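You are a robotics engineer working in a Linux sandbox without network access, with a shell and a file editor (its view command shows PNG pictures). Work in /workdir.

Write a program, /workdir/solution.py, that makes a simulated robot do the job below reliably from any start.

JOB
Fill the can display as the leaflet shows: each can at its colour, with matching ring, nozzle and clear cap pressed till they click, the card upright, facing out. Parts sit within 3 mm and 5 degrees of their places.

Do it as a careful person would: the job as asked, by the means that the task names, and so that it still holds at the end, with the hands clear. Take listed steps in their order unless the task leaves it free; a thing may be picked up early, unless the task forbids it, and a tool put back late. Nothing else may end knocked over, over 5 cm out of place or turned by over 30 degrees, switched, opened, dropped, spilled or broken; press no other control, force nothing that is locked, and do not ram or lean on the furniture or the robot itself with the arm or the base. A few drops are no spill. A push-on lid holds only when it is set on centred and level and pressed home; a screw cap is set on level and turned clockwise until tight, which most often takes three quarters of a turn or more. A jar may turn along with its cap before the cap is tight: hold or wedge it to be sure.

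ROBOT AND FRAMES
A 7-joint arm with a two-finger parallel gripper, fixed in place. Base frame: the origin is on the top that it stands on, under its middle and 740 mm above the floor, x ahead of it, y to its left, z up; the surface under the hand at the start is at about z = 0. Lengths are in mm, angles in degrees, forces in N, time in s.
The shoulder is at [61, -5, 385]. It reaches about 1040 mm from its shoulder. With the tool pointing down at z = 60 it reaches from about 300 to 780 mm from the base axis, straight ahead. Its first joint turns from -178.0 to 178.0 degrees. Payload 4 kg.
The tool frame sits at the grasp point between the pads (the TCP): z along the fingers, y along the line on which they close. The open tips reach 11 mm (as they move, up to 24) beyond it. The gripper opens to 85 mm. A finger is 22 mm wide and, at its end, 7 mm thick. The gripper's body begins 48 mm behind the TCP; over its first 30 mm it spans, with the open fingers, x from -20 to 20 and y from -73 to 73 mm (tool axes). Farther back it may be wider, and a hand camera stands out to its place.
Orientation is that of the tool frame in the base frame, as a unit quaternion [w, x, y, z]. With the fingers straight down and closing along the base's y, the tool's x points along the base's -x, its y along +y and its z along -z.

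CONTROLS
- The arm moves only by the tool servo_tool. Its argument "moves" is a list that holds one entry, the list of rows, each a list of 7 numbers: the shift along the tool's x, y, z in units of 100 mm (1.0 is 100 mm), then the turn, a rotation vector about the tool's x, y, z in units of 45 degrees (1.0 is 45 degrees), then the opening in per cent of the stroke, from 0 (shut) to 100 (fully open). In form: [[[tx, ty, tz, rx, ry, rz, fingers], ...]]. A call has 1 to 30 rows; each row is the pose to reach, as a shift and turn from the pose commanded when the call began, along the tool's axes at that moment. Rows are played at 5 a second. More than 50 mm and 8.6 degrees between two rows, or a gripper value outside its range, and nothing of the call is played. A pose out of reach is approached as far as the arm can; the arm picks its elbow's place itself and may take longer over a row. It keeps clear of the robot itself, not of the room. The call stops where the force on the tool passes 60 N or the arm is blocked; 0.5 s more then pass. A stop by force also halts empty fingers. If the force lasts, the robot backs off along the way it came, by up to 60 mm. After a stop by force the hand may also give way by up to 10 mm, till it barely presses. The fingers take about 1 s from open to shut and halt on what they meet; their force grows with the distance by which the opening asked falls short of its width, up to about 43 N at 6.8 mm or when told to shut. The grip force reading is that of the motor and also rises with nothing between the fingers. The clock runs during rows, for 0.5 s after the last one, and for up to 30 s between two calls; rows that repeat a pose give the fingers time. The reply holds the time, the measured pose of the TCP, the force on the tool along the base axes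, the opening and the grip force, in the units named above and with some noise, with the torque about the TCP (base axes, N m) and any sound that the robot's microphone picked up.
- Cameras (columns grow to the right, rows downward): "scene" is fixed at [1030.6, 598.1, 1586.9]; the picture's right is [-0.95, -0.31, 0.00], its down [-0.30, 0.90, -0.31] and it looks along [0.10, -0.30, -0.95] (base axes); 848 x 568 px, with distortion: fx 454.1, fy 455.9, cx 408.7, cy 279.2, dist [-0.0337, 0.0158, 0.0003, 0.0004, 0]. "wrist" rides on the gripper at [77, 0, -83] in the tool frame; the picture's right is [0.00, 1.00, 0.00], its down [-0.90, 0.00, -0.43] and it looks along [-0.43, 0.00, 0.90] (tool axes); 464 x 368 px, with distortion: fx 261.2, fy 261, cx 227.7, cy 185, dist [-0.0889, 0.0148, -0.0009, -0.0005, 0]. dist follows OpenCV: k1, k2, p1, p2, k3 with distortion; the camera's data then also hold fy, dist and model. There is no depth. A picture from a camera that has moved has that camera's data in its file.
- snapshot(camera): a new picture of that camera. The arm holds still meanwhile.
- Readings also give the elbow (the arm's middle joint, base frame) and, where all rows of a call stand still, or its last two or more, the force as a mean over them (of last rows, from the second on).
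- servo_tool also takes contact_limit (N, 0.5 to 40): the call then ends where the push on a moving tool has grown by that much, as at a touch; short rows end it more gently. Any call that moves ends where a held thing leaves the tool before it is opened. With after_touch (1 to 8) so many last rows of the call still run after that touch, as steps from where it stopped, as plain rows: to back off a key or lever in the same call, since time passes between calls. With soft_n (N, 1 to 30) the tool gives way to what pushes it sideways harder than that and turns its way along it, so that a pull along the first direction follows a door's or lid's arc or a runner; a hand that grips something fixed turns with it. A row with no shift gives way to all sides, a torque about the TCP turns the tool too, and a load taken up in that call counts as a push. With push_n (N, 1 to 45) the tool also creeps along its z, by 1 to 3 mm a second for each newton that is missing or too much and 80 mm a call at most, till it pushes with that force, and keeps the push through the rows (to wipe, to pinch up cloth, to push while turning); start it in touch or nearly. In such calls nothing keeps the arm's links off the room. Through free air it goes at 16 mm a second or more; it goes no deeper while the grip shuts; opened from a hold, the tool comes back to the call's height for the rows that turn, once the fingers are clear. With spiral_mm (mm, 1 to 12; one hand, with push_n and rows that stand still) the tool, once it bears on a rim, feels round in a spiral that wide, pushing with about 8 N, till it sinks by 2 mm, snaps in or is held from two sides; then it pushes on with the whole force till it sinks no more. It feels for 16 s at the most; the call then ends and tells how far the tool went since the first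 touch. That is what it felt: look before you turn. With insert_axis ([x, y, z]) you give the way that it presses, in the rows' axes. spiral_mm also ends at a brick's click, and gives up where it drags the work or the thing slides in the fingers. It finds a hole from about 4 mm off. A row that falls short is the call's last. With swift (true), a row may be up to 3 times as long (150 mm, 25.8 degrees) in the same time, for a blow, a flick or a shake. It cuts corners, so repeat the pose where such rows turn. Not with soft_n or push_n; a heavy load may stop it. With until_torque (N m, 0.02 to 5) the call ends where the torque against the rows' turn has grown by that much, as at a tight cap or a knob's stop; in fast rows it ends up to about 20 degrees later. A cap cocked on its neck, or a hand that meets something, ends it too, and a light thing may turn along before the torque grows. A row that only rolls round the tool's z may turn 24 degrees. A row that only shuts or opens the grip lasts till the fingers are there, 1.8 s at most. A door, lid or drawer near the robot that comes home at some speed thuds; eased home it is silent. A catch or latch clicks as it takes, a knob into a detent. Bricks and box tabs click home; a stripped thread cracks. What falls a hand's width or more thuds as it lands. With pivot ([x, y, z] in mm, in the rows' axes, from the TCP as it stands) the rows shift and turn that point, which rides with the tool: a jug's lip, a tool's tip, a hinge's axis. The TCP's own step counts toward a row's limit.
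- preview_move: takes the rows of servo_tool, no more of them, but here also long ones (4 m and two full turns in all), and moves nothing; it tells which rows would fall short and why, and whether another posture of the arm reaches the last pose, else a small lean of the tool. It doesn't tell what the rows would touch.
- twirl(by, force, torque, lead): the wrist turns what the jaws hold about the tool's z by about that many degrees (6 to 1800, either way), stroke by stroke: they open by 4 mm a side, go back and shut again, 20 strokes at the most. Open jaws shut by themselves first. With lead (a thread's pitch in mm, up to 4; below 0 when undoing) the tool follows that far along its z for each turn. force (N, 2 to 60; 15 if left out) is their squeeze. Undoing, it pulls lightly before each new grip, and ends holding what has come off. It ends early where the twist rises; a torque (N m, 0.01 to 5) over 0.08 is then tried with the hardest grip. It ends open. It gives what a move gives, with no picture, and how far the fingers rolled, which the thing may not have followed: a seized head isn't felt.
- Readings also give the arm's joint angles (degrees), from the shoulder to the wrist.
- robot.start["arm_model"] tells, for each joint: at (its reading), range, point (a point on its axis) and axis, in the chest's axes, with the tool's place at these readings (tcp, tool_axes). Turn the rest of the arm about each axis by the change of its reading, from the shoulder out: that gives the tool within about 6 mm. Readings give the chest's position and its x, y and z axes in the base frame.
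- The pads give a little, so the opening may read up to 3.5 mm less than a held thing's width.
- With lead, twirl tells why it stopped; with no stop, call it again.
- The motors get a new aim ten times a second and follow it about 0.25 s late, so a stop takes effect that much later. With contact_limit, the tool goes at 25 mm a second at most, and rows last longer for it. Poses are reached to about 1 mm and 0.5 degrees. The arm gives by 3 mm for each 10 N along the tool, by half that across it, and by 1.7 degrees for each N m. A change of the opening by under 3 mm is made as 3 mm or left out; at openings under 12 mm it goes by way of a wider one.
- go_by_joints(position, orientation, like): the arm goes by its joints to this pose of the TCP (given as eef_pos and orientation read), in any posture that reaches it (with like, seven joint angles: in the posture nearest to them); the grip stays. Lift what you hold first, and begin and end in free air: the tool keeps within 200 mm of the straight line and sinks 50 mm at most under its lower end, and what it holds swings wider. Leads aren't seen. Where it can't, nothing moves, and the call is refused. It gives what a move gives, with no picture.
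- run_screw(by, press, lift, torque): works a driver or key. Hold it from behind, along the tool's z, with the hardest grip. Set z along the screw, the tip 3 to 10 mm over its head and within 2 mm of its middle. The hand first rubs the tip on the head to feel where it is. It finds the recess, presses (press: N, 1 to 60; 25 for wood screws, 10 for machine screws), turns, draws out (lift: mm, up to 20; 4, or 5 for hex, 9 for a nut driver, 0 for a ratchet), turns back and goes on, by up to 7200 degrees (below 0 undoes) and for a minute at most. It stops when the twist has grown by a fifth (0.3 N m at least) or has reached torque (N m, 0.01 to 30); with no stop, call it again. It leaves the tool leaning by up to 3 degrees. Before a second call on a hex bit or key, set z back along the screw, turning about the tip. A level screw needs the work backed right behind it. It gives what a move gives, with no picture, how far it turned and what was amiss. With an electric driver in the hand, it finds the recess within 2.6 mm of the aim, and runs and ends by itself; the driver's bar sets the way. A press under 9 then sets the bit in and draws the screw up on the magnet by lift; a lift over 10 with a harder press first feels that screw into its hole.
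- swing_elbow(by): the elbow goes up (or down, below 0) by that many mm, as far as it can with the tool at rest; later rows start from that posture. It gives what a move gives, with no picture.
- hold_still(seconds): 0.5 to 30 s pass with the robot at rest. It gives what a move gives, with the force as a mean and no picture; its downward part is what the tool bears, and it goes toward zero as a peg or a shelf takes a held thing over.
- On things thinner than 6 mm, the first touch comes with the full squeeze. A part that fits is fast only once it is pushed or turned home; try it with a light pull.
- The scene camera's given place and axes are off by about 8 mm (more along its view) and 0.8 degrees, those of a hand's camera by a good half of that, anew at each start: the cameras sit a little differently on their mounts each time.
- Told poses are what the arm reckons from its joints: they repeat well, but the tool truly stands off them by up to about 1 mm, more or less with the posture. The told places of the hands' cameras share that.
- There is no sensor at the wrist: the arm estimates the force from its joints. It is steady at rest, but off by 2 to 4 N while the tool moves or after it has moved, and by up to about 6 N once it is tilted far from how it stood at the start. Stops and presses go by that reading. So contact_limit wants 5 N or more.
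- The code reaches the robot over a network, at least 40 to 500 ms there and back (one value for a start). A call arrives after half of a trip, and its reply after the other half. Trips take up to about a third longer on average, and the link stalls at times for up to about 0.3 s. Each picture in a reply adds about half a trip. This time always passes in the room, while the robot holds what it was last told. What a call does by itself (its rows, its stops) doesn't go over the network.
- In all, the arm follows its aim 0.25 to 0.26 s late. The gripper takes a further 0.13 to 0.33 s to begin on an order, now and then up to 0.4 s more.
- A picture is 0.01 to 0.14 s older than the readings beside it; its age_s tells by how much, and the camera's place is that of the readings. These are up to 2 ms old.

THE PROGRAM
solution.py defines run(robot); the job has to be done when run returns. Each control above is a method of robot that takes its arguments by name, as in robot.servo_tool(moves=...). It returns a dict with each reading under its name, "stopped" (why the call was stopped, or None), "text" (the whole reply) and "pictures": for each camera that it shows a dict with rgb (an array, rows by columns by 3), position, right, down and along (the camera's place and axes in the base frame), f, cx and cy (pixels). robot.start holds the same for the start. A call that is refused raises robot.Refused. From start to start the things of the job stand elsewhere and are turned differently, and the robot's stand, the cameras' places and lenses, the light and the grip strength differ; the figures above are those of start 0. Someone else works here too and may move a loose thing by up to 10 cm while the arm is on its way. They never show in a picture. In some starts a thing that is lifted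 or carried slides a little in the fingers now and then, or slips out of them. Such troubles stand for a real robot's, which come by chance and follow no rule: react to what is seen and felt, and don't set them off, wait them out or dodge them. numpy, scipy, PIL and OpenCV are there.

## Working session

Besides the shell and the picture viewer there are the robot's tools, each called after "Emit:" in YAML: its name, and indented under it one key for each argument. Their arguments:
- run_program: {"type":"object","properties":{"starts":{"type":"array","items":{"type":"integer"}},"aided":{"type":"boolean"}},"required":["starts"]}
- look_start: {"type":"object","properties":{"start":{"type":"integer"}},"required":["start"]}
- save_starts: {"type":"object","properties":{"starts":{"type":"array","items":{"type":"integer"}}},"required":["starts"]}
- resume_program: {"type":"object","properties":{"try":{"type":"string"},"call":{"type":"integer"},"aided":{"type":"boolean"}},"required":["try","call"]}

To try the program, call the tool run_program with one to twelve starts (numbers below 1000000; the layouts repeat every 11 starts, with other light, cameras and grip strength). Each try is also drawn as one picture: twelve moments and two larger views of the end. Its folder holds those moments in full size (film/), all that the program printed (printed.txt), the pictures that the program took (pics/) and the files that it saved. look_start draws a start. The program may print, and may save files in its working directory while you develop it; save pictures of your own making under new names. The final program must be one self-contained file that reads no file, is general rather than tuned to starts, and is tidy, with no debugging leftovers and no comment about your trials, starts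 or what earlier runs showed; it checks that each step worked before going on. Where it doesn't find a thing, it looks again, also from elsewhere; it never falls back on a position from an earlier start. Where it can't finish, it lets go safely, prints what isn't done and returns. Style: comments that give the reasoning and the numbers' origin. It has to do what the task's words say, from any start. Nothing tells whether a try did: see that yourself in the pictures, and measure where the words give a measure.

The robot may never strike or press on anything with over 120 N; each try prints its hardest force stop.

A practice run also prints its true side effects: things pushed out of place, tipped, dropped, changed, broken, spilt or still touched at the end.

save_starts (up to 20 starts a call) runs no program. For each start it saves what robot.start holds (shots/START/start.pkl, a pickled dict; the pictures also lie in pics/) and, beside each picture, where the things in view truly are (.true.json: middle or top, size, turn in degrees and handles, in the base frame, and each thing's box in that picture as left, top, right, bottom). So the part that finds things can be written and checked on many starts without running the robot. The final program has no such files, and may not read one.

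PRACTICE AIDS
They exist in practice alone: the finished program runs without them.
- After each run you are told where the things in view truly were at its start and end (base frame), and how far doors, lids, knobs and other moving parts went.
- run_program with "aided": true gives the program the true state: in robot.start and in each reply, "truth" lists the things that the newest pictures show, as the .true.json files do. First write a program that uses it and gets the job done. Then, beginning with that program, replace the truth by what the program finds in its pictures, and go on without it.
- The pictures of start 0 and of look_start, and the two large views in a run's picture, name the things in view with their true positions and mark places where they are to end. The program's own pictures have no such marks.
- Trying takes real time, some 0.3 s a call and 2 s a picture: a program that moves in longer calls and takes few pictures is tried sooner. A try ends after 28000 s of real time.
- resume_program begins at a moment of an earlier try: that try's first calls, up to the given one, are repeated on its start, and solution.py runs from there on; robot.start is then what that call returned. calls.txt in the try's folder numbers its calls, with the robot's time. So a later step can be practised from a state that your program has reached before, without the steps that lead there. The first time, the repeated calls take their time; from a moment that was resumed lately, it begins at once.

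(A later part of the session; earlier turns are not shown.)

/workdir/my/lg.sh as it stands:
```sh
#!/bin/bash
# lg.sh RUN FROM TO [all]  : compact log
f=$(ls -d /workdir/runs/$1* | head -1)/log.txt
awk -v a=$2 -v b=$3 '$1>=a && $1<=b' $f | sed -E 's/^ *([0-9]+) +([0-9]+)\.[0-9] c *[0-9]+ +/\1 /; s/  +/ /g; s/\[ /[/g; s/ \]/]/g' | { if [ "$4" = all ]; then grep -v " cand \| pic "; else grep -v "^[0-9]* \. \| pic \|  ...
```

```bash
cd /workdir/my; W=165 ./lg.sh 018_start20 100 226 all | grep "took\|left the tool\|TROUBLE\|PART\| = \|take c\|bring\|gripfit\|grip \|find\|heard\|thud"; echo; W=165 ./lg.sh 018_start20 684 800 all | grep -v "display True\|> inspect\|go_by\|servo 3\|place card"
```

```text
104 took [0.3 0. 90.8] pitch -179.9
105 . servo 5 [748.5 -47.7 183.7] F [-0.5 0.8 -0.6] op 28.4 g 1.0 q stopped in row 5: the held thing left the tool; the commanded pose is now the measured one 
105 !! TROUBLE the blue can slipped out of the fingers
112 find ['blue can [747.6 -43.7 70.5] t0 y-1 ERR [0.6 0.3 -0.5] tilt 0/0']
116 = blue can [747.1 -43.6 70.5] t0 y1 ERR [0.1 0.4 -0.5] tilt 0/0 pres [0.33, 0.63]
116 take c0.2 [747.1 -43.6 99.] lean0 head-181 q [-4. 65. 0. 38. -0. 77. 2.]
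125 took [0.7 -0. 91.] pitch -179.9
126 . servo 5 [748.1 -44.1 177.4] F [1.1 0.6 0.1] op 28.8 g 1.3 q stopped in row 4: the held thing left the tool; the commanded pose is now the measured one 
126 !! TROUBLE the blue can slipped out of the fingers
134 find ['blue can [748.8 -43.5 70.5] t0 y-2 ERR [0.8 0.5 -0.5] tilt 0/0']
139 = blue can [748.2 -43.6 70.5] t0 y2 ERR [0.2 0.4 -0.5] tilt 0/0 pres [0.75, 0.77]
139 take c0.2 [748.2 -43.6 99.] lean0 head-181 q [-4. 66. 0. 37. -0. 77. 2.]
147 took [0.3 -0. 90.8] pitch 179.9
148 bring True [507.2 47.3 98.8] lean0 head-180 q [6. 37. 0. 104. 0. 38. -6.]
151 gripfit [0. -0.] p0 s[394.] | [-0. -4.7] p0 s[942.] | [0.3 1.8] p0 s[614.] | [0. 3.4] p-3 s[926.]
153 gripfit [0. 0.] p0 s[372.] | [-0. -4.7] p0 s[966.] | [0.3 -5.2] p-0 s[976.] | [2.6 -5.4] p-1 s[1058.]
153 grip [0.3 -0. 95.5] pitch 179.9 blue can [506.8 47.1 132.3] t0 y-180 ERR [-0.2 0.1 -34.7] tilt 0/0
155 gripfit [0. 0.] p0 s[917.] | [0. 0.] p0 s[917.] | [0.6 -0.8] p0 s[921.] | [2.4 -1.] p-1 s[977.]
155 grip [0.3 -0. 95.5] pitch 179.9 blue can [508.6 46.8 104.3] t0 y-180 ERR [0.6 0.8 0.3] tilt 0/0
160 #### PART yellow can yellow
167 = yellow can [832.3 -210.4 62.5] t0 y0 ERR [-0.7 0.6 -0.5] tilt 0/0 pres [0.71, 0.89]
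167 take c0.9 [830. -209.7 90.6] lean20 head-195 q [-15. 68. 0. 38. -0. 55. 0.]
175 took [-29.1 -0. 86.3] pitch 159.7
176 bring True [631.3 117.4 99.] lean20 head-135 q [5. 43. 0. 95. -28. 29. 64.]
179 gripfit [0. 0.] p0 s[155.] | [-0. 3.3] p0 s[357.] | [5.4 -5.2] p-0 s[416.] | [2.4 4.3] p2 s[402.]
181 gripfit [0. 0.] p0 s[203.] | [-0. 3.3] p0 s[434.] | [3.6 11.6] p-0 s[412.] | [1.3 6.8] p2 s[433.]
181 grip [-29.1 -0. 86.3] pitch 159.7 yellow can [633.6 119.9 137.4] t0 y-135 ERR [1.6 1.9 -34.6] tilt 0/1
183 gripfit [0. 0.] p0 s[221.] | [-0. 3.3] p0 s[404.] | [5.9 -6.1] p0 s[418.] | [-2.1 -11.7] p6 s[427.]
185 gripfit [0. 0.] p0 s[164.] | [-0. 3.3] p0 s[372.] | [5.3 -5.3] p0 s[417.] | [-1.3 -3.1] p3 s[434.]
185 grip [-27.9 -0. 83.1] pitch 159.7 yellow can [631.9 119.7 107.5] t0 y-135 ERR [1.9 1.7 -31.5] tilt 0/1
190 #### PART red can red
197 = red can [823. -306.9 22.5] t90 y43 ERR [1. 0.1 0.5] tilt 90/90 pres [0.85, 0.88]
197 take c14.1 [800.1 -282.2 39.4] lean20 head-227 q [-17. 75. 0. 37. 13. 52. -37.]
205 took [-33.2 -0. 5.8] pitch 69.9
206 . servo 4 [799. -280.8 98.3] F [-1.5 -1.4 1.5] op 24.0 g 1.2 q stopped in row 4: the held thing left the tool; the commanded pose is now the measured one 
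206 !! TROUBLE the red can slipped out of the fingers
214 find ['red can [823.6 -306.4 22.5] t90 y-137 ERR [0.6 -0.4 -0.5] tilt 90/90']
218 = red can [823.7 -305.9 22.5] t90 y43 ERR [0.7 0.1 -0.5] tilt 90/90 pres [0.81, 0.87]
218 take c14.1 [800.7 -281.4 39.4] lean20 head-227 q [-17. 75. 0. 37. 13. 52. -36.]
226 took [-33. -0. 6.] pitch 69.8

684 #### PART card None
684 > pick card
685 . servo 2 [509. 46.9 193.7] F [-0.5 -0.2 -0.8] op 85.2 g 0.1 q 
690 = card [838.5 -17.3 40.5] t0 y135 ERR [0.5 0.7 -0.5] tilt 0/0 dyaw0.1 pres [1.0, 0.98]
690 take c8.2 [835.1 -13.9 75.1] lean30 head-225 q [8. 69. 0. 48. 32. 49. -72.]
691 . servo 2 [829. 0.2 144.1] F [-1. -1.4 -0.] op 20.4 g 0.0 q 
695 . servo 15 T [835. -13.9 75.4] F [-1.3 0.1 0.8] op 20.4 g 0.0 q 
698 . servo 2 [835.1 -13.9 75.5] F [-1.6 -0.1 0.6] op 4.0 g 31.2 q 
698 took [-29.3 0. 61.] pitch 150.2
699 . servo 4 [834.4 -13.9 134.9] F [-0.2 1.2 -0.5] op 4.0 g 30.6 q 
699 > deliver card True
699 bring False [228.3 455.4 67.5] lean30 head-110 q [70. 41. 0. 129. 0. -20. 0.]
703 grip [-29.3 0. 61.] pitch 150.2 card [229.9 460.5 90.2] t0 y-110 ERR [-0.1 0.5 0.2] tilt 0/0 dyaw-0.3
703 > set_down card
704 . servo 4 [228. 455.7 79.4] F [-1.8 1.3 -0.6] op 4.0 g 30.8 q 
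705 . servo 7 T [228.3 456.3 67.5] F [-0.7 0.3 0.2] op 4.0 g 31.1 q stopped in row 6: the force on the tool changed by as much as was asked; the commanded pose now l
705 > regrip_card 0.0
706 . servo 2 [228.2 456.2 67.5] F [-0.8 0.3 0.4] op 14.0 g 0.0 q 
707 . servo 7 [229.6 461.6 78.8] F [0.5 -0.8 -0.9] op 14.0 g 0.1 q 
711 . servo 2 [228.1 456.9 79.4] F [-0.4 0.5 -1.7] op 4.0 g 31.5 q 
711 took [1.3 0. 79.4] pitch -179.6
712 . servo 4 [228.2 457.2 139.7] F [-1.4 -0.5 -1.7] op 4.0 g 30.3 q 
712 bring False [469.5 -439.4 79.4] lean0 head-227 q [-47. 55. 0. 70. 0. 56. 0.]
717 grip [1.3 0. 79.4] pitch -179.6 card [469.9 -440. 88.9] t0 y133 ERR [-2.1 2. -0.1] tilt 0/0 dyaw-0.1
717 > set_down card
718 . servo 4 [468.9 -439.3 91.5] F [-1.6 -0.2 -0.3] op 4.0 g 30.9 q 
719 . servo 7 T [469.5 -439.8 79.2] F [-0.4 0.6 0.9] op 4.0 g 31.0 q stopped in row 5: the force on the tool changed by as much as was asked; the commanded pose now 
719 > regrip_card 0.0
720 . servo 2 [469.6 -439.9 79.1] F [-0.5 0.3 0.5] op 14.0 g 0.1 q 
724 . servo 2 [476.5 -447.8 79.7] F [-1.8 0.9 0.] op 4.0 g 31.1 q 
724 took [0.4 -0. 79.7] pitch 179.9
725 . servo 4 [476.9 -447.6 139.4] F [-0.9 0.1 -3.1] op 4.0 g 30.7 q 
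725 bring False [469.6 -439.6 79.7] lean0 head-227 q [-47. 55. 0. 71. 0. 55. 0.]
727 grip [0.4 -0. 79.7] pitch 179.9 card [470.3 -439.7 89.6] t0 y133 ERR [5.3 -4.7 -0.4] tilt 0/0 dyaw-0.1
727 > set_down card
728 . servo 4 [469.4 -439.3 91.6] F [-0.4 0.1 -0.9] op 4.0 g 31.0 q 
729 . servo 7 T [470.5 -440.3 79.5] F [-1.9 0.1 1.3] op 4.0 g 31.2 q stopped in row 6: the force on the tool changed by as much as was asked; the commanded pose now 
729 > regrip_card 1.4210854715202004e-14
730 . servo 2 [470.5 -440.3 79.5] F [-1.9 0. 1.4] op 14.0 g 0.0 q 
734 . servo 2 [471.5 -441. 79.3] F [-1.2 -1.2 0.2] op 4.0 g 31.3 q 
734 took [-1.3 0. 79.3] pitch 179.9
735 . servo 4 [470.8 -440.6 139.7] F [0.7 0.5 -2.2] op 4.0 g 31.9 q 
735 bring True [569.5 154.5 97.2] lean3 head-150 q [19. 46. 0. 88. 4. 46. 9.]
740 grip [-1.3 0. 79.3] pitch 179.9 card [569.6 151.5 107.3] t3 y-150 ERR [5.6 3.5 0.3] tilt 3/3 dyaw0.1
740 > insert card
741 . servo 4 [570.6 155.6 121.4] F [-2.2 0.2 -1.9] op 4.0 g 30.7 q 
742 grip [-1.3 0. 79.3] pitch 179.9 card [570.9 153.1 74.9] t3 y-150 ERR [5.9 4.1 -0.1] tilt 3/3 dyaw0.1
744 . servo 10 T [570.7 156. 108.6] F [-0.7 0.1 -2.5] op 4.0 g 30.8 q stopped in row 6: the force on the tool changed by as much as was asked; the commanded pose now
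747 grip [-1.3 0. 79.3] pitch 179.9 card [570.5 152.9 74.5] t3 y-150 ERR [6.5 3.9 -0.5] tilt 3/4 dyaw0.1
749 . servo 10 T [570.3 156.2 106.3] F [0.3 0.4 -0.7] op 4.0 g 31.3 q stopped in row 6: the force on the tool changed by as much as was asked; the commanded pose now
752 grip [-1.3 0. 79.3] pitch 179.9 card [570.4 152.9 74.8] t3 y-150 ERR [7.4 3.9 -0.2] tilt 3/4 dyaw0.1
754 . servo 10 T [568.7 155.1 106.2] F [0.4 2.5 0.1] op 4.0 g 31.1 q stopped in row 6: the force on the tool changed by as much as was asked; the commanded pose now 
757 grip [-1.3 0. 79.3] pitch 179.9 card [570.6 152.6 74.2] t3 y-150 ERR [7.6 4.6 -0.8] tilt 3/4 dyaw0.0
759 . servo 10 T [572.1 156.7 106.3] F [-2.1 -0.4 0.] op 4.0 g 31.0 q stopped in row 6: the force on the tool changed by as much as was asked; the commanded pose now
762 grip [-1.3 0. 79.3] pitch 179.9 card [571.2 153.8 74.3] t3 y-150 ERR [7.2 3.8 -0.7] tilt 3/4 dyaw0.0
764 . servo 10 T [570.7 155.2 104.6] F [-1.4 -0.2 -1.] op 4.0 g 31.1 q stopped in row 7: the force on the tool changed by as much as was asked; the commanded pose no
767 grip [-1.3 0. 79.3] pitch 179.9 card [570.2 153.5 74.3] t3 y-150 ERR [8.2 4.5 -1.7] tilt 3/7 dyaw0.6
769 . servo 10 T [570.7 157.4 102.8] F [-0.6 -1.2 -0.9] op 4.0 g 31.0 q stopped in row 7: the force on the tool changed by as much as was asked; the commanded pose n
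772 grip [-1.3 0. 79.3] pitch 179.9 card [570.6 153.2 74.] t3 y-150 ERR [8.6 5.2 -2.] tilt 3/7 dyaw0.6
774 . servo 10 T [572. 155.6 102.5] F [0.4 -0.4 -0.2] op 4.0 g 30.7 q stopped in row 7: the force on the tool changed by as much as was asked; the commanded pose now
777 grip [-1.3 0. 79.3] pitch 179.9 card [570.6 154.4 74.8] t3 y-151 ERR [8.6 4.4 -1.2] tilt 3/7 dyaw0.1
779 . servo 10 T [569.2 156.6 102.7] F [-0.5 -2.7 0.] op 4.0 g 31.0 q stopped in row 7: the force on the tool changed by as much as was asked; the commanded pose now
782 grip [-1.3 0. 79.3] pitch 179.9 card [570.3 153.8 73.8] t3 y-150 ERR [8.3 5.8 -2.2] tilt 3/8 dyaw0.6
784 . servo 10 T [568.8 153.3 102.5] F [-1.7 1. -0.2] op 4.0 g 31.1 q stopped in row 7: the force on the tool changed by as much as was asked; the commanded pose now
787 grip [-1.3 0. 79.3] pitch 179.9 card [570.4 153.5 74.3] t3 y-150 ERR [8.4 4.5 -1.7] tilt 3/7 dyaw0.6
789 . servo 10 T [572.4 157.8 101.5] F [1.4 -1.1 0.1] op 4.0 g 31.1 q stopped in row 8: the force on the tool changed by as much as was asked; the commanded pose now
789 > leave card True
790 . servo 2 [572. 157.9 101.5] F [1.4 -0.4 -0.4] op 16.0 g 0.1 q 
791 . servo 4 [571.8 158.5 151.3] F [-2.4 -2. -0.8] op 16.0 g 0.1 q 
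792 > withdraw
793 . servo 7 [571.9 159. 280.4] F [0.4 -0.6 -0.6] op 16.0 g 0.1 q 
793 END
```

```bash
cd /workdir/my; wc -l src/*.py; cat src/a_geometry.py src/b_things.py
```

```text
   82 src/a_geometry.py
  249 src/b_things.py
   90 src/c_armmodel.py
  207 src/d_vision.py
  336 src/e_scene.py
  218 src/f_arm.py
  211 src/g_plan.py
  383 src/h_job.py
  103 src/z_debug.py
   26 src/z_exp1.py
 1905 total
"""Fill the can display: cans, rings, nozzles, caps and last the card, in the leaflet's order.

Everything is found with the wrist camera, by laying the outlines of known shapes over its
pictures. Lengths are in mm, angles in degrees, forces in N; poses are 4x4 matrices in the base
frame, and most functions take whole stacks of them at once.
"""
import copy
import itertools

import cv2
import numpy as np
from numpy.linalg import inv, norm
from scipy.spatial.transform import Rotation

X, Y, Z = np.eye(3)
HEADINGS = np.arange(0, 360, 15)
RANDOM = np.random.default_rng(0)


class Trouble(Exception):
    """A step did not work out; the message says which."""


# ---------------------------------------------------------------------------------- geometry

def pose(place=(0, 0, 0), axes=np.eye(3)):
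    place, axes = np.asarray(place, float), np.asarray(axes, float)
    T = np.zeros(np.broadcast_shapes(place.shape[:-1], axes.shape[:-2]) + (4, 4))
    T[..., :3, :3], T[..., :3, 3], T[..., 3, 3] = axes, place, 1
    return T


def spin(vector):
    """The rotation matrix of a rotation vector."""
    vector = np.asarray(vector, float)
    axes = Rotation.from_rotvec(vector.reshape(-1, 3), degrees=True).as_matrix()
    return axes.reshape(vector.shape[:-1] + (3, 3))


def about(axis, angle):
    return spin(np.multiply.outer(angle, axis))


def turn_between(A, B):
    """The rotation vector from pose A to pose B, in A's axes."""
    return Rotation.from_matrix(A[:3, :3].T @ B[:3, :3]).as_rotvec(degrees=True)


def downward(heading, lean=0):
    """Tool axes with the fingers down and the camera looking towards the heading. The lean
    swings the fingers that way too, about the line on which they close."""
    return about(Z, heading) @ about(-Y, lean) @ np.diag([-1., 1, -1])


def apply(T, points):
    return points @ np.swapaxes(T[..., :3, :3], -1, -2) + T[..., None, :3, 3]


def shifted(T, by):
    return pose(T[..., :3, 3] + by, T[..., :3, :3])


def angle_from_up(direction):
    return np.degrees(np.arccos(np.clip(direction[..., 2], -1, 1)))


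def grid(*values):
    """All combinations of the given values, as one flat array for each of them."""
    return [a.ravel() for a in np.meshgrid(*values, indexing='ij')]


def climb(score, spread, x, rounds, tries):
    """Maximise a score of stacked vectors by the cross-entropy method: try a random cloud round x,
    move to its best sixth and take that sixth's shape for the next cloud."""
    shape = np.diag(spread)
    for _ in range(rounds):
        steps = RANDOM.standard_normal((tries, len(x))) @ shape
        steps[0] = 0
        best = steps[np.argsort(-score(x + steps))[:tries // 6]]
        x = x + best.mean(0)
        shape = np.linalg.qr(np.vstack([best * .85 / len(best) ** .5, shape * .4]), mode='r')
    return x


# ------------------------------------------------------------------------------------ things
# All sizes were measured in close pictures, to about 0.3 mm. An outline is a list of
# (points, cue): a line that runs anticlockwise round a region as the eye sees it, and the cue
# (see View.edges) by which that region stands out. Eyes are given in the thing's own frame.

COLOURS = ('red', 'yellow', 'green', 'blue')
POCKET_X = dict(zip(COLOURS, (-108, -36, 36, 108)))


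def rectangle(x, y, length, width, z, steps):
    corners = np.array([[-1, -1], [1, -1], [1, 1], [-1, 1], [-1, -1]]) * [length, width] / 2
    sides = [np.linspace(*corners[i:i + 2], steps[i % 2], endpoint=False) for i in range(4)]
    line = np.vstack(sides + [corners[:1]]) + [x, y]
    return np.c_[line, np.full(len(line), z)]


def cylindrical(radius, angle, z):
    return np.stack(np.broadcast_arrays(radius * np.cos(angle), radius * np.sin(angle), z), -1)


def arc(eyes, radius, z, half=180, steps=16):
    """That part of a circle round the axis which lies within half degrees of the eye's side."""
    angles = np.radians(half * np.linspace(-1, 1, steps + 1))
    return cylindrical(radius, np.arctan2(eyes[:, 1:2], eyes[:, :1]) + angles, z)


def sleeve(eyes, r0, z0, r1, z1, ends=True):
    """The outline of a cone's wall from z0 to z1, with or without its end faces."""
    height = eyes[:, 2:]
    off_axis = np.hypot(eyes[:, :1], eyes[:, 1:2]) + 1e-9
    half = np.arccos(np.clip((r0 + (r1 - r0) * (height - z0) / (z1 - z0)) / off_axis, -1, 1))
    # An end face that is in view is bounded by its far arc, a hidden one by its near arc.
    low = 2 * half - 2 * np.pi * (ends & (height < z0))
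    high = 2 * np.pi * (ends & (height > z1)) - 2 * half
    along, up = np.arange(12) / 12, np.arange(3) / 3
    angle = np.hstack([low * along - half, half + 0 * up, high * along + half, 0 * up - half, -half])
    level = np.r_[0 * along, up, 1 + 0 * along, 1 - up, 0]
    return cylindrical(r0 + (r1 - r0) * level, np.arctan2(eyes[:, 1:2], eyes[:, :1]) + angle,
                       z0 + (z1 - z0) * level)


class Thing:
    """A rigid box or cylinder. Its frame T lies in the middle of its underside, z up through it."""
    round = seated = False
    evident = .4        # the least Scene.presence that counts: real things give 0.6 to 1, bare places 0.2

    def __init__(self, name, T=None, size=None, colour=None):
        self.name, self.T, self.colour = name, T, colour
        self.size = np.array(size or self.size, float)
        self.width, self.height = self.size[1:]

    @property
    def centre(self):
        return self.T[:3, 3] + self.T[:3, 2] * self.height / 2

    @property
    def top(self):
        return apply(self.T, self.skin())[:, 2].max()

    def marks(self, eyes):
        """Those lines of its outline that tell it from other things."""
        return [(line, cue) for line, cue in self.outline(eyes) if cue in TINTS]

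    def shows_from(self, eye):
        return norm(eye - self.centre) < 400

    def skin(self):
        """Points whose hull is the thing."""
        if self.round:
            angle, z = grid(np.radians(np.arange(0, 360, 22.5)), [0, self.height])
            return cylindrical(self.width / 2, angle, z)
        return np.stack(grid(np.linspace(-.5, .5, 7), np.linspace(-.5, .5, 3), [0, 1]), -1) * self.size

    def beyond(self, x, y, z):
        """How far points in its own frame lie outside each of its pairs of faces."""
        ends = abs(z - self.height / 2) - self.height / 2
        if self.round:
            return np.hypot(x, y) - self.width / 2, ends
        return abs(x) - self.size[0] / 2, abs(y) - self.width / 2, ends

    def distance(self, points, T=None):
        local = apply(inv(self.T if T is None else T), points)
        beyond = np.array(self.beyond(*np.moveaxis(local, -1, 0)))
        return norm(np.maximum(beyond, 0), axis=0) + np.minimum(beyond.max(0), 0)


class Holder(Thing):
    size = (300, 105, 30)

    def outline(self, eyes):
        patches = [(rectangle(x, -21, 48, 18, 30.3, (4, 2)), colour) for colour, x in POCKET_X.items()]
        return patches + [(rectangle(0, 0, 300, 105, 30, (16, 6)), 'any')]


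class Leaflet(Thing):
    """An A3 sheet that leans back by 30 degrees over a foot plate; T lies under its lower edge."""
    size = (422, 195, 268)
    SHEET = pose([0, 0, 7], about(X, 59.5))

    def outline(self, eyes):
        return [(apply(self.SHEET, rectangle(0, 150.5, 421, 301, 0, (10, 7))), 'paper')]

    def skin(self):
        x, y = grid(np.linspace(-213, 213, 15), np.linspace(0, 1, 11))
        return np.vstack([apply(self.SHEET, np.c_[x, 304 * y, 0 * y]), np.c_[x, self.width * y, 0 * y]])

    def beyond(self, x, y, z):
        return abs(x) - 211, y - self.width, z - self.height, (z - 7) * .508 - y * .862


class Part(Thing):
    """A thing to be fitted.

    seat: its place in the holder's frame.   short: how far above that the hand is to bring it.
    entry: how much higher still it meets its mate.   engaged: resting no higher than this, it is in.
    snaps: it needs a push.
    holds: heights for the grip, best first.   wall: the heights between which pads can bear on it.
    bearing: how much of that makes a firm grip.
    """
    round = snaps = True
    short = 0

    def __init__(self, kind, colour=None):
        super().__init__(f'{colour} {kind}' if colour else kind, colour=colour)
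        self.pocket, self.last_seen = colour, None
        self.missed_at, self.shunned = [], []       # where it was looked for in vain; hand poses that failed
        self.pivot = 41 if kind == 'can' else self.height / 2       # the middle of what shows best

    @property
    def seat(self):
        return pose([POCKET_X[self.pocket], 18, self.seat_z])

    @property
    def toppled(self):
        """Such a part is stood up first: that shows which way up it is, and allows a firm grip."""
        return bool(self.snaps and self.T[2, 2] < .7)

    def balls(self):
        """The part as balls (x, y, z, radius), for carrying it past other things."""
        radius = self.width / 2 if self.round else 8
        x, z = grid([0] if self.round else np.linspace(-48, 48, 5),
                    np.linspace(radius * .7, self.height - radius * .7, 4))
        return np.c_[x, 0 * x, z, np.full(len(x), radius * 1.15)]


class Can(Part):
    size = (45, 45, 125)
    seat_z, entry, engaged, snaps = 8, 22, 10, False
    holds, wall, bearing = (84, 60, 35), (2, 100), 28

    def outline(self, eyes):
        lowest = self.entry if self.seated else 3
        shoulder = sleeve(eyes, 22.5, 79, 22.5, 101)[:, 12:]
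        return [(sleeve(eyes, 22.5, lowest, 22.5, 79, ends=False), self.colour),    # the label
                (arc(eyes, 22.5, 96.5, 60, 6), 'bright'),                           # over its black band
                (shoulder, 'any'), (shoulder[:, 3:-3], 'white'),
                (arc(eyes, 10.7, 117.8, steps=12), 'any')]                          # the valve cup

    def faces(self, eye):
        return norm(eye[:2]) - 22.5 > .25 * abs(eye[2] - 50)

    def shows_from(self, eye):
        return super().shows_from(eye) and self.faces(apply(inv(self.T), eye[None])[0])

    def paint(self, eyes):
        """Places that have its colour. Seen at a glancing angle, the label only mirrors the table."""
        heights = (28, 40, 52, 64, 74) if self.faces(eyes[0]) else ()
        return np.hstack([np.zeros((1, 0, 3))] + [arc(eyes, 22.5, z, 50, 4) for z in heights])

    def skin(self):
        body = super().skin()
        return np.vstack([body * [1, 1, 104 / 125], body * [.5, .5, 1]])

    def beyond(self, x, y, z):
        # The last face cuts the corner off between the shoulder and the valve.
        return (*super().beyond(x, y, z), (np.hypot(x, y) - 22.5) * .8 + (z - 104) * .6)


class Ring(Part):
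    size = (39, 39, 12)
    seat_z, entry, engaged = 112.5, 21, 7
    holds, wall, bearing = (6,), (0, 11), 9

    def outline(self, eyes):
        above = eyes[:, 2:] > 6
        # Of the bore's far end, an arc shows through its near end: the shorter, the more slanting the view.
        slant = np.hypot(eyes[:, :1], eyes[:, 1:2]) / (abs(eyes[:, 2:] - 6) + 1e-9)
        half = np.degrees(np.arccos(np.minimum(slant * 12 / 23, 1))) * np.where(above, -.8, .8)
        return [(sleeve(eyes, 19.2, 0, 18.3, 11.2), self.colour),
                (arc(eyes, 11.5, 12. * above), 'any'),
                (arc(-eyes, 12.4, 12. * ~above, half, 4), self.colour),
                (arc(eyes, 19.2 - above, 11.4 * above, 60, 6), 'any')]

    def paint(self, eyes):
        return arc(eyes, 15, 12. * (eyes[:, 2:] > 6))


class Nozzle(Part):
    size = (14.8, 14.8, 16)
    seat_z, entry, engaged = 126, 7.5, 12
    holds, wall, bearing = (9,), (0, 15.5), 12

    def outline(self, eyes):
        body, end = sleeve(eyes, 7.4, 0, 7.4, 15.3), 16. * (eyes[:, 2:] > 8)
        return [(body, 'white'), (body, 'any'), (arc(eyes, 6.7, end, 80, 6), 'any')]

    def marks(self, eyes):
        # Of a standing one only the top is sure to catch the light.
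        return [(arc(eyes, 6.7, 16), 'white')] if self.T[2, 2] > .7 else super().marks(eyes)

    def shading(self):
        """Places on it, their normals and how bright they should be: the more so the more they face
        up, but for the hollow underside."""
        angle, z = grid(np.radians(HEADINGS), [4, 12])
        points = np.vstack([cylindrical(7.4, angle, z), cylindrical(3.7, angle, 16 * (z > 8))])
        own = np.vstack([cylindrical(1, angle, 0), cylindrical(0, angle, np.sign(z - 8))])
        normals = own @ self.T[:3, :3].T
        return apply(self.T, points), normals, (.65 + .35 * normals[:, 2]) * np.where(own[:, 2] < 0, .4, 1)


class Cap(Part):
    size = (46.4, 46.4, 39)
    seat_z, entry, engaged = 108.5, 34, 11
    holds, wall, bearing = (28, 20), (0, 37), 22

    def outline(self, eyes):
        return [(sleeve(eyes, 23.1, 0, 23.1, 37.5), 'clear'),
                (arc(eyes, 21.8, 39. * (eyes[:, 2:] > 20), 70, 6), 'any')]


class Card(Part):
    """Its printed, purple face looks along its -y; the back and the edges are white."""
    size = (110, 4, 65)
    round = False
    evident = .65       # any bright border passes for one side of its white upper edge, and gives 0.5
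    # The hand does not fit any deeper between the caps, so the card slides the last bit down its slot.
    seat_z, short, entry, engaged, snaps = 8, 10, 12, 5, False
    holds, wall, bearing = (59,), (0, 65), 12

    @property
    def seat(self):
        return pose([0, -40, self.seat_z])

    def outline(self, eyes):
        face = rectangle(0, 32.5, 110, 65, 2, (6, 4))[:, [0, 2, 1]]
        side = np.sign(eyes[:, None, 1:2]) * [1, 1, 0] + Z
        return [(rectangle(0, 0, 110, 4.4, 65, (8, 1)), 'edge'), (face * side, 'any')]
```

```bash
cd /workdir/my; cat src/d_vision.py
```

```text
# ------------------------------------------------------------------------------------ vision

# Weights on red, green and blue by which each tint rises into a thing, scaled so that a good edge
# gives about 0.5. A clear cap only makes what lies behind it a little bluer.
TINTS = {'red': (1, -.7, -.3), 'yellow': (.6, .6, -1.2), 'green': (-.9, 1.5, -.6),
         'blue': (-.6, -.4, 1), 'clear': (0, -4, 4), 'white': (0, -1.5, 1.5), 'paper': (1.5, -1.5, 0),
         'edge': (-.8, .8, 0)}
BLURS = np.array([.8, 1.4, 2.5, 4.5])


def sample(image, pixels):
    flat = np.clip(pixels, -9, 999).astype(np.float32).reshape(-1, pixels.shape[-2], 2)
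    values = cv2.remap(image, flat, None, cv2.INTER_LINEAR, borderMode=cv2.BORDER_REPLICATE)
    return values.reshape(pixels.shape[:-1] + image.shape[2:])


class Camera:
    """What is learnt about the wrist camera: its true pose in its told one, and how the table's
    green comes out in it, as log(red / green) and log(blue / green)."""

    def __init__(self):
        self.offset = np.eye(4)
        self.table_tint = np.array([-.06, -.13])


class View:
    """One picture of the wrist camera."""

    def __init__(self, camera, picture, opening):
        self.camera, self.opening, self.rgb = camera, opening, picture['rgb']
        axes = Rotation.from_matrix(np.array([picture[k] for k in ('right', 'down', 'along')]).T)
        self.told = pose(picture['position'], axes.as_matrix())
        self.tool = self.told @ inv(CAMERA)
        self.focal = np.array([picture['f'], picture.get('fy', picture['f'])])
        self.middle = np.array([picture['cx'], picture['cy']])
        self.distortion = picture.get('dist', (0,) * 5)
        self.level = float(np.median(self.rgb[:len(self.rgb) * 5 // 8])) + 1
        self.blurred, self.held = {}, []

    @property
    def T(self):
        return self.told @ self.camera.offset

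    def project(self, points):
        """Pixels of points that are given in the camera's frame."""
        depth = np.maximum(points[..., 2], 1)
        x, y = points[..., 0] / depth, points[..., 1] / depth
        k1, k2, p1, p2, k3 = self.distortion
        r2 = np.minimum(x * x + y * y, 3)
        k = 1 + r2 * (k1 + r2 * (k2 + r2 * k3)) + 2 * (p1 * y + p2 * x)
        return np.stack([x * k + p2 * r2, y * k + p1 * r2], -1) * self.focal + self.middle

    def pixels(self, points):
        return self.project(apply(inv(self.T), points))

    def shows(self, place, within):
        return norm(place - self.T[:3, 3]) < within and bool(sample(self.unhidden(), self.pixels(place[None]))[0])

    def between_pads(self, thing):
        """The camera looks in between the pads, so they hide nothing that lies there."""
        return abs((inv(self.tool) @ [*thing.centre, 1])[1]) + thing.width / 2 < self.opening / 2 + 4

    def soft(self, blur):
        """The picture blurred, and scaled so that the median of its part above the fingers is 1."""
        if blur not in self.blurred:
            self.blurred[blur] = cv2.GaussianBlur(np.float32(self.rgb / self.level), (0, 0), blur)
        return self.blurred[blur]

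    def blur_for(self, thing, mm):
        pixels = mm * self.focal[0] / norm(thing.centre - self.T[:3, 3])
        return BLURS[abs(BLURS - pixels).argmin()]

    def unhidden(self, things=(), hand=True):
        """1 for the pixels that neither the hand nor any of these things covers, else 0."""
        mask = np.zeros(self.rgb.shape[:2], np.uint8)
        mask[4:-4, 4:-4] = 1
        balls = hand_balls(self.opening)
        centres = apply(inv(self.T) @ self.tool, balls[:, :3])
        for centre, pixel, radius in zip(centres, self.project(centres), balls[:, 3]):
            if hand and radius < 10 and centre[2] > 20:
                size = (radius + 1.5) * self.focal[0] / centre[2] + 2
                cv2.circle(mask, pixel.round().astype(int), int(size), 0, -1)
        for thing in things:
            points = apply(inv(self.T) @ thing.T, thing.skin())
            points = points[points[:, 2] > 10]
            if len(points) > 2:
                hull = cv2.convexHull(self.project(points).clip(-3000, 3000).round().astype(np.int32))
                cv2.fillConvexPoly(mask, hull, 0)
                cv2.polylines(mask, [hull], True, 0, 4)
        return mask

    def edges(self, cue, inner, outer, blur):
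        """How strongly the cue rises from the outer to the inner pixels. Tints are compared
        cross-wise, not as ratios: shadows then count for nothing, and yet the measure is linear in
        the mix of two colours, so that it peaks right on a blurred edge."""
        a, b = sample(self.soft(blur), inner), sample(self.soft(blur), outer)
        light_a, light_b = a.mean(-1), b.mean(-1)
        light = light_a - light_b
        tint = a * light_b[..., None] - b * light_a[..., None]
        if cue == 'bright':
            return light
        if cue == 'any':
            return np.sqrt(2 * (tint * tint).sum(-1) + light * light / 4)
        return tint @ np.float32(TINTS[cue]) + light * .4 * (cue in ('white', 'paper', 'edge'))

    def trace(self, outline, poses, blur, mask, steady=False):
        """For the pieces of an outline at poses in the camera's frame: the strength of their cue, their
        lengths in pixels and whether they show. When steady, the first pose settles the last two
        for all, so that no pose gains by creeping out of cover or towards the camera."""
        eyes = -(poses[:, None, :3, 3] @ poses[:, :3, :3])[:, 0]
        for line, cue in outline(eyes):
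            pixels = np.float32(self.project(apply(poses, line)))
            step, middle = np.diff(pixels, axis=1), (pixels[:, 1:] + pixels[:, :-1]) / 2
            length = np.hypot(step[..., 0], step[..., 1]) + 1e-6
            inward = step[..., ::-1] * np.float32([blur, -blur]) / length[..., None]
            rows = slice(1 if steady else None)
            yield (self.edges(cue, middle + inward, middle - inward, blur),
                   np.minimum(length[rows], 25), sample(mask, middle[rows]))

    def match(self, *how):
        """How well the outline lies on edges. Through asinh, a miss costs its square near an edge
        whatever the contrast, and a piece that finds no edge costs a bounded amount."""
        return sum((np.arcsinh(strength / .08) * length * shows).sum(1)
                   for strength, length, shows in self.trace(*how))

    def shading_miss(self, points, normals, expected):
        """By what share of their brightest, in the mean, the places in view are lit otherwise than expected."""
        sight = self.T[:3, 3] - points[0]
        facing, light = np.maximum(normals @ sight / norm(sight) - .25, 0), self.tints(points)[2]
        misses = light / light[facing > 0].max() - expected / expected[facing > 0].max()
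        return np.average(misses ** 2, weights=facing) ** .5

    def tints(self, points):
        """At these places: log(red / green) and log(blue / green) less the table's, and the light."""
        rgb = (sample(self.soft(BLURS[0]), self.pixels(points)) * self.level + 8) / 255
        return (np.log(rgb[..., 0] / rgb[..., 1]) - self.camera.table_tint[0],
                np.log(rgb[..., 2] / rgb[..., 1]) - self.camera.table_tint[1], rgb.mean(-1))


def peak(value, middle, width):
    return np.exp(-.5 * ((value - middle) / width) ** 2)


def likeness(kind, red, blue, light):
    """How much charts of View.tints look like a kind of surface, from 0 to about 1. The middles and
    widths are those of the tints of each surface, in light and in shade."""
    def over_surroundings(chart, scale):
        # A median keeps the boards' edges, so they don't stand out as a blur would make them.
        levels = np.uint8(np.clip(chart * scale + 128, 0, 255))
        return (np.float32(levels) - cv2.medianBlur(levels, 31)) / scale

    if kind in COLOURS:
        hue = np.degrees(np.arctan2(blue - .04, red - .1))
        middle, width, grey = {'red': (-3, 25, .25), 'yellow': (-80, 18, .33), 'green': (-130, 25, .22),
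                               'blue': (120, 35, .13)}[kind]
        strong = np.clip((np.hypot(blue - .04, red - .1) - grey) / .2, 0, 1)
        return strong * peak((hue - middle + 180) % 360, 180, width)
    if kind == 'table':
        return peak(red, 0, .045) * peak(blue, 0, .06) * (light > .2) * (light < .88)
    if kind == 'wood':
        return peak(red, .27, .11) * peak(blue, -.23, .09)
    if kind == 'white':
        return np.clip(over_surroundings(np.log(light) + blue, 100) / .4, 0, 1) * peak(blue, .04, .15)
    return np.clip(over_surroundings(blue, 300) / .05, -.5, 1)


def chart_points(z, middle=(430, 50), half=(660, 930), step=3):
    """A level grid of places. By default it spans all that the arm can reach."""
    x, y = np.meshgrid(*(np.arange(m - h, m + h, step) for m, h in zip(middle, half)), indexing='ij')
    return np.stack([x, y, np.full(x.shape, float(z))], -1)


def chart(views, kind, points, hidden_by=(), confirmed=False):
    """The likeness of places to a kind of surface, as a mean over the views that show them. Only
    what really lies at the grid's height falls on the same place in all views. To be confirmed,
    it must do so without its best view, which rules out glints."""
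    values, weights = np.zeros((2, len(views)) + points.shape[:2], np.float32)
    for i, view in enumerate(views):
        shows = sample(view.unhidden(hidden_by), view.pixels(points))
        if shows.any():
            values[i] = shows * likeness(kind, *view.tints(points))
            weights[i] = shows * (500 / norm(points - view.T[:3, 3], axis=-1)) ** 2
    if confirmed:
        np.put_along_axis(weights, (values + (weights > 0)).argmax(0)[None], 0, 0)
    return (values * weights).sum(0) / (weights.sum(0) + .15)


def streaks(values, length):
    """How well a thin line of this many cells, in any direction, lies on a chart at each place."""
    x, y = np.meshgrid(*[np.arange(length) - length // 2] * 2)
    lines = [np.float32(peak(x * np.sin(a) - y * np.cos(a), 0, .8) * (np.hypot(x, y) < length / 2))
             for a in np.radians(np.arange(0, 180, 5))]
    means = np.array([cv2.filter2D(values, -1, line / line.sum()) for line in lines])
    return means.max(0) - means.mean(0)


def summits(values, points, blur, floor, count):
    """The places of the highest local maxima of a chart."""
    values = cv2.GaussianBlur(values, (0, 0), blur / (points[1, 0, 0] - points[0, 0, 0]))
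    found = (values == cv2.dilate(values, np.ones((7, 7)))) & (values > floor)
    return points[found][np.argsort(-values[found])[:count]]


def on_surface(places, yaws):
    return pose(places, about(Z, yaws))
```

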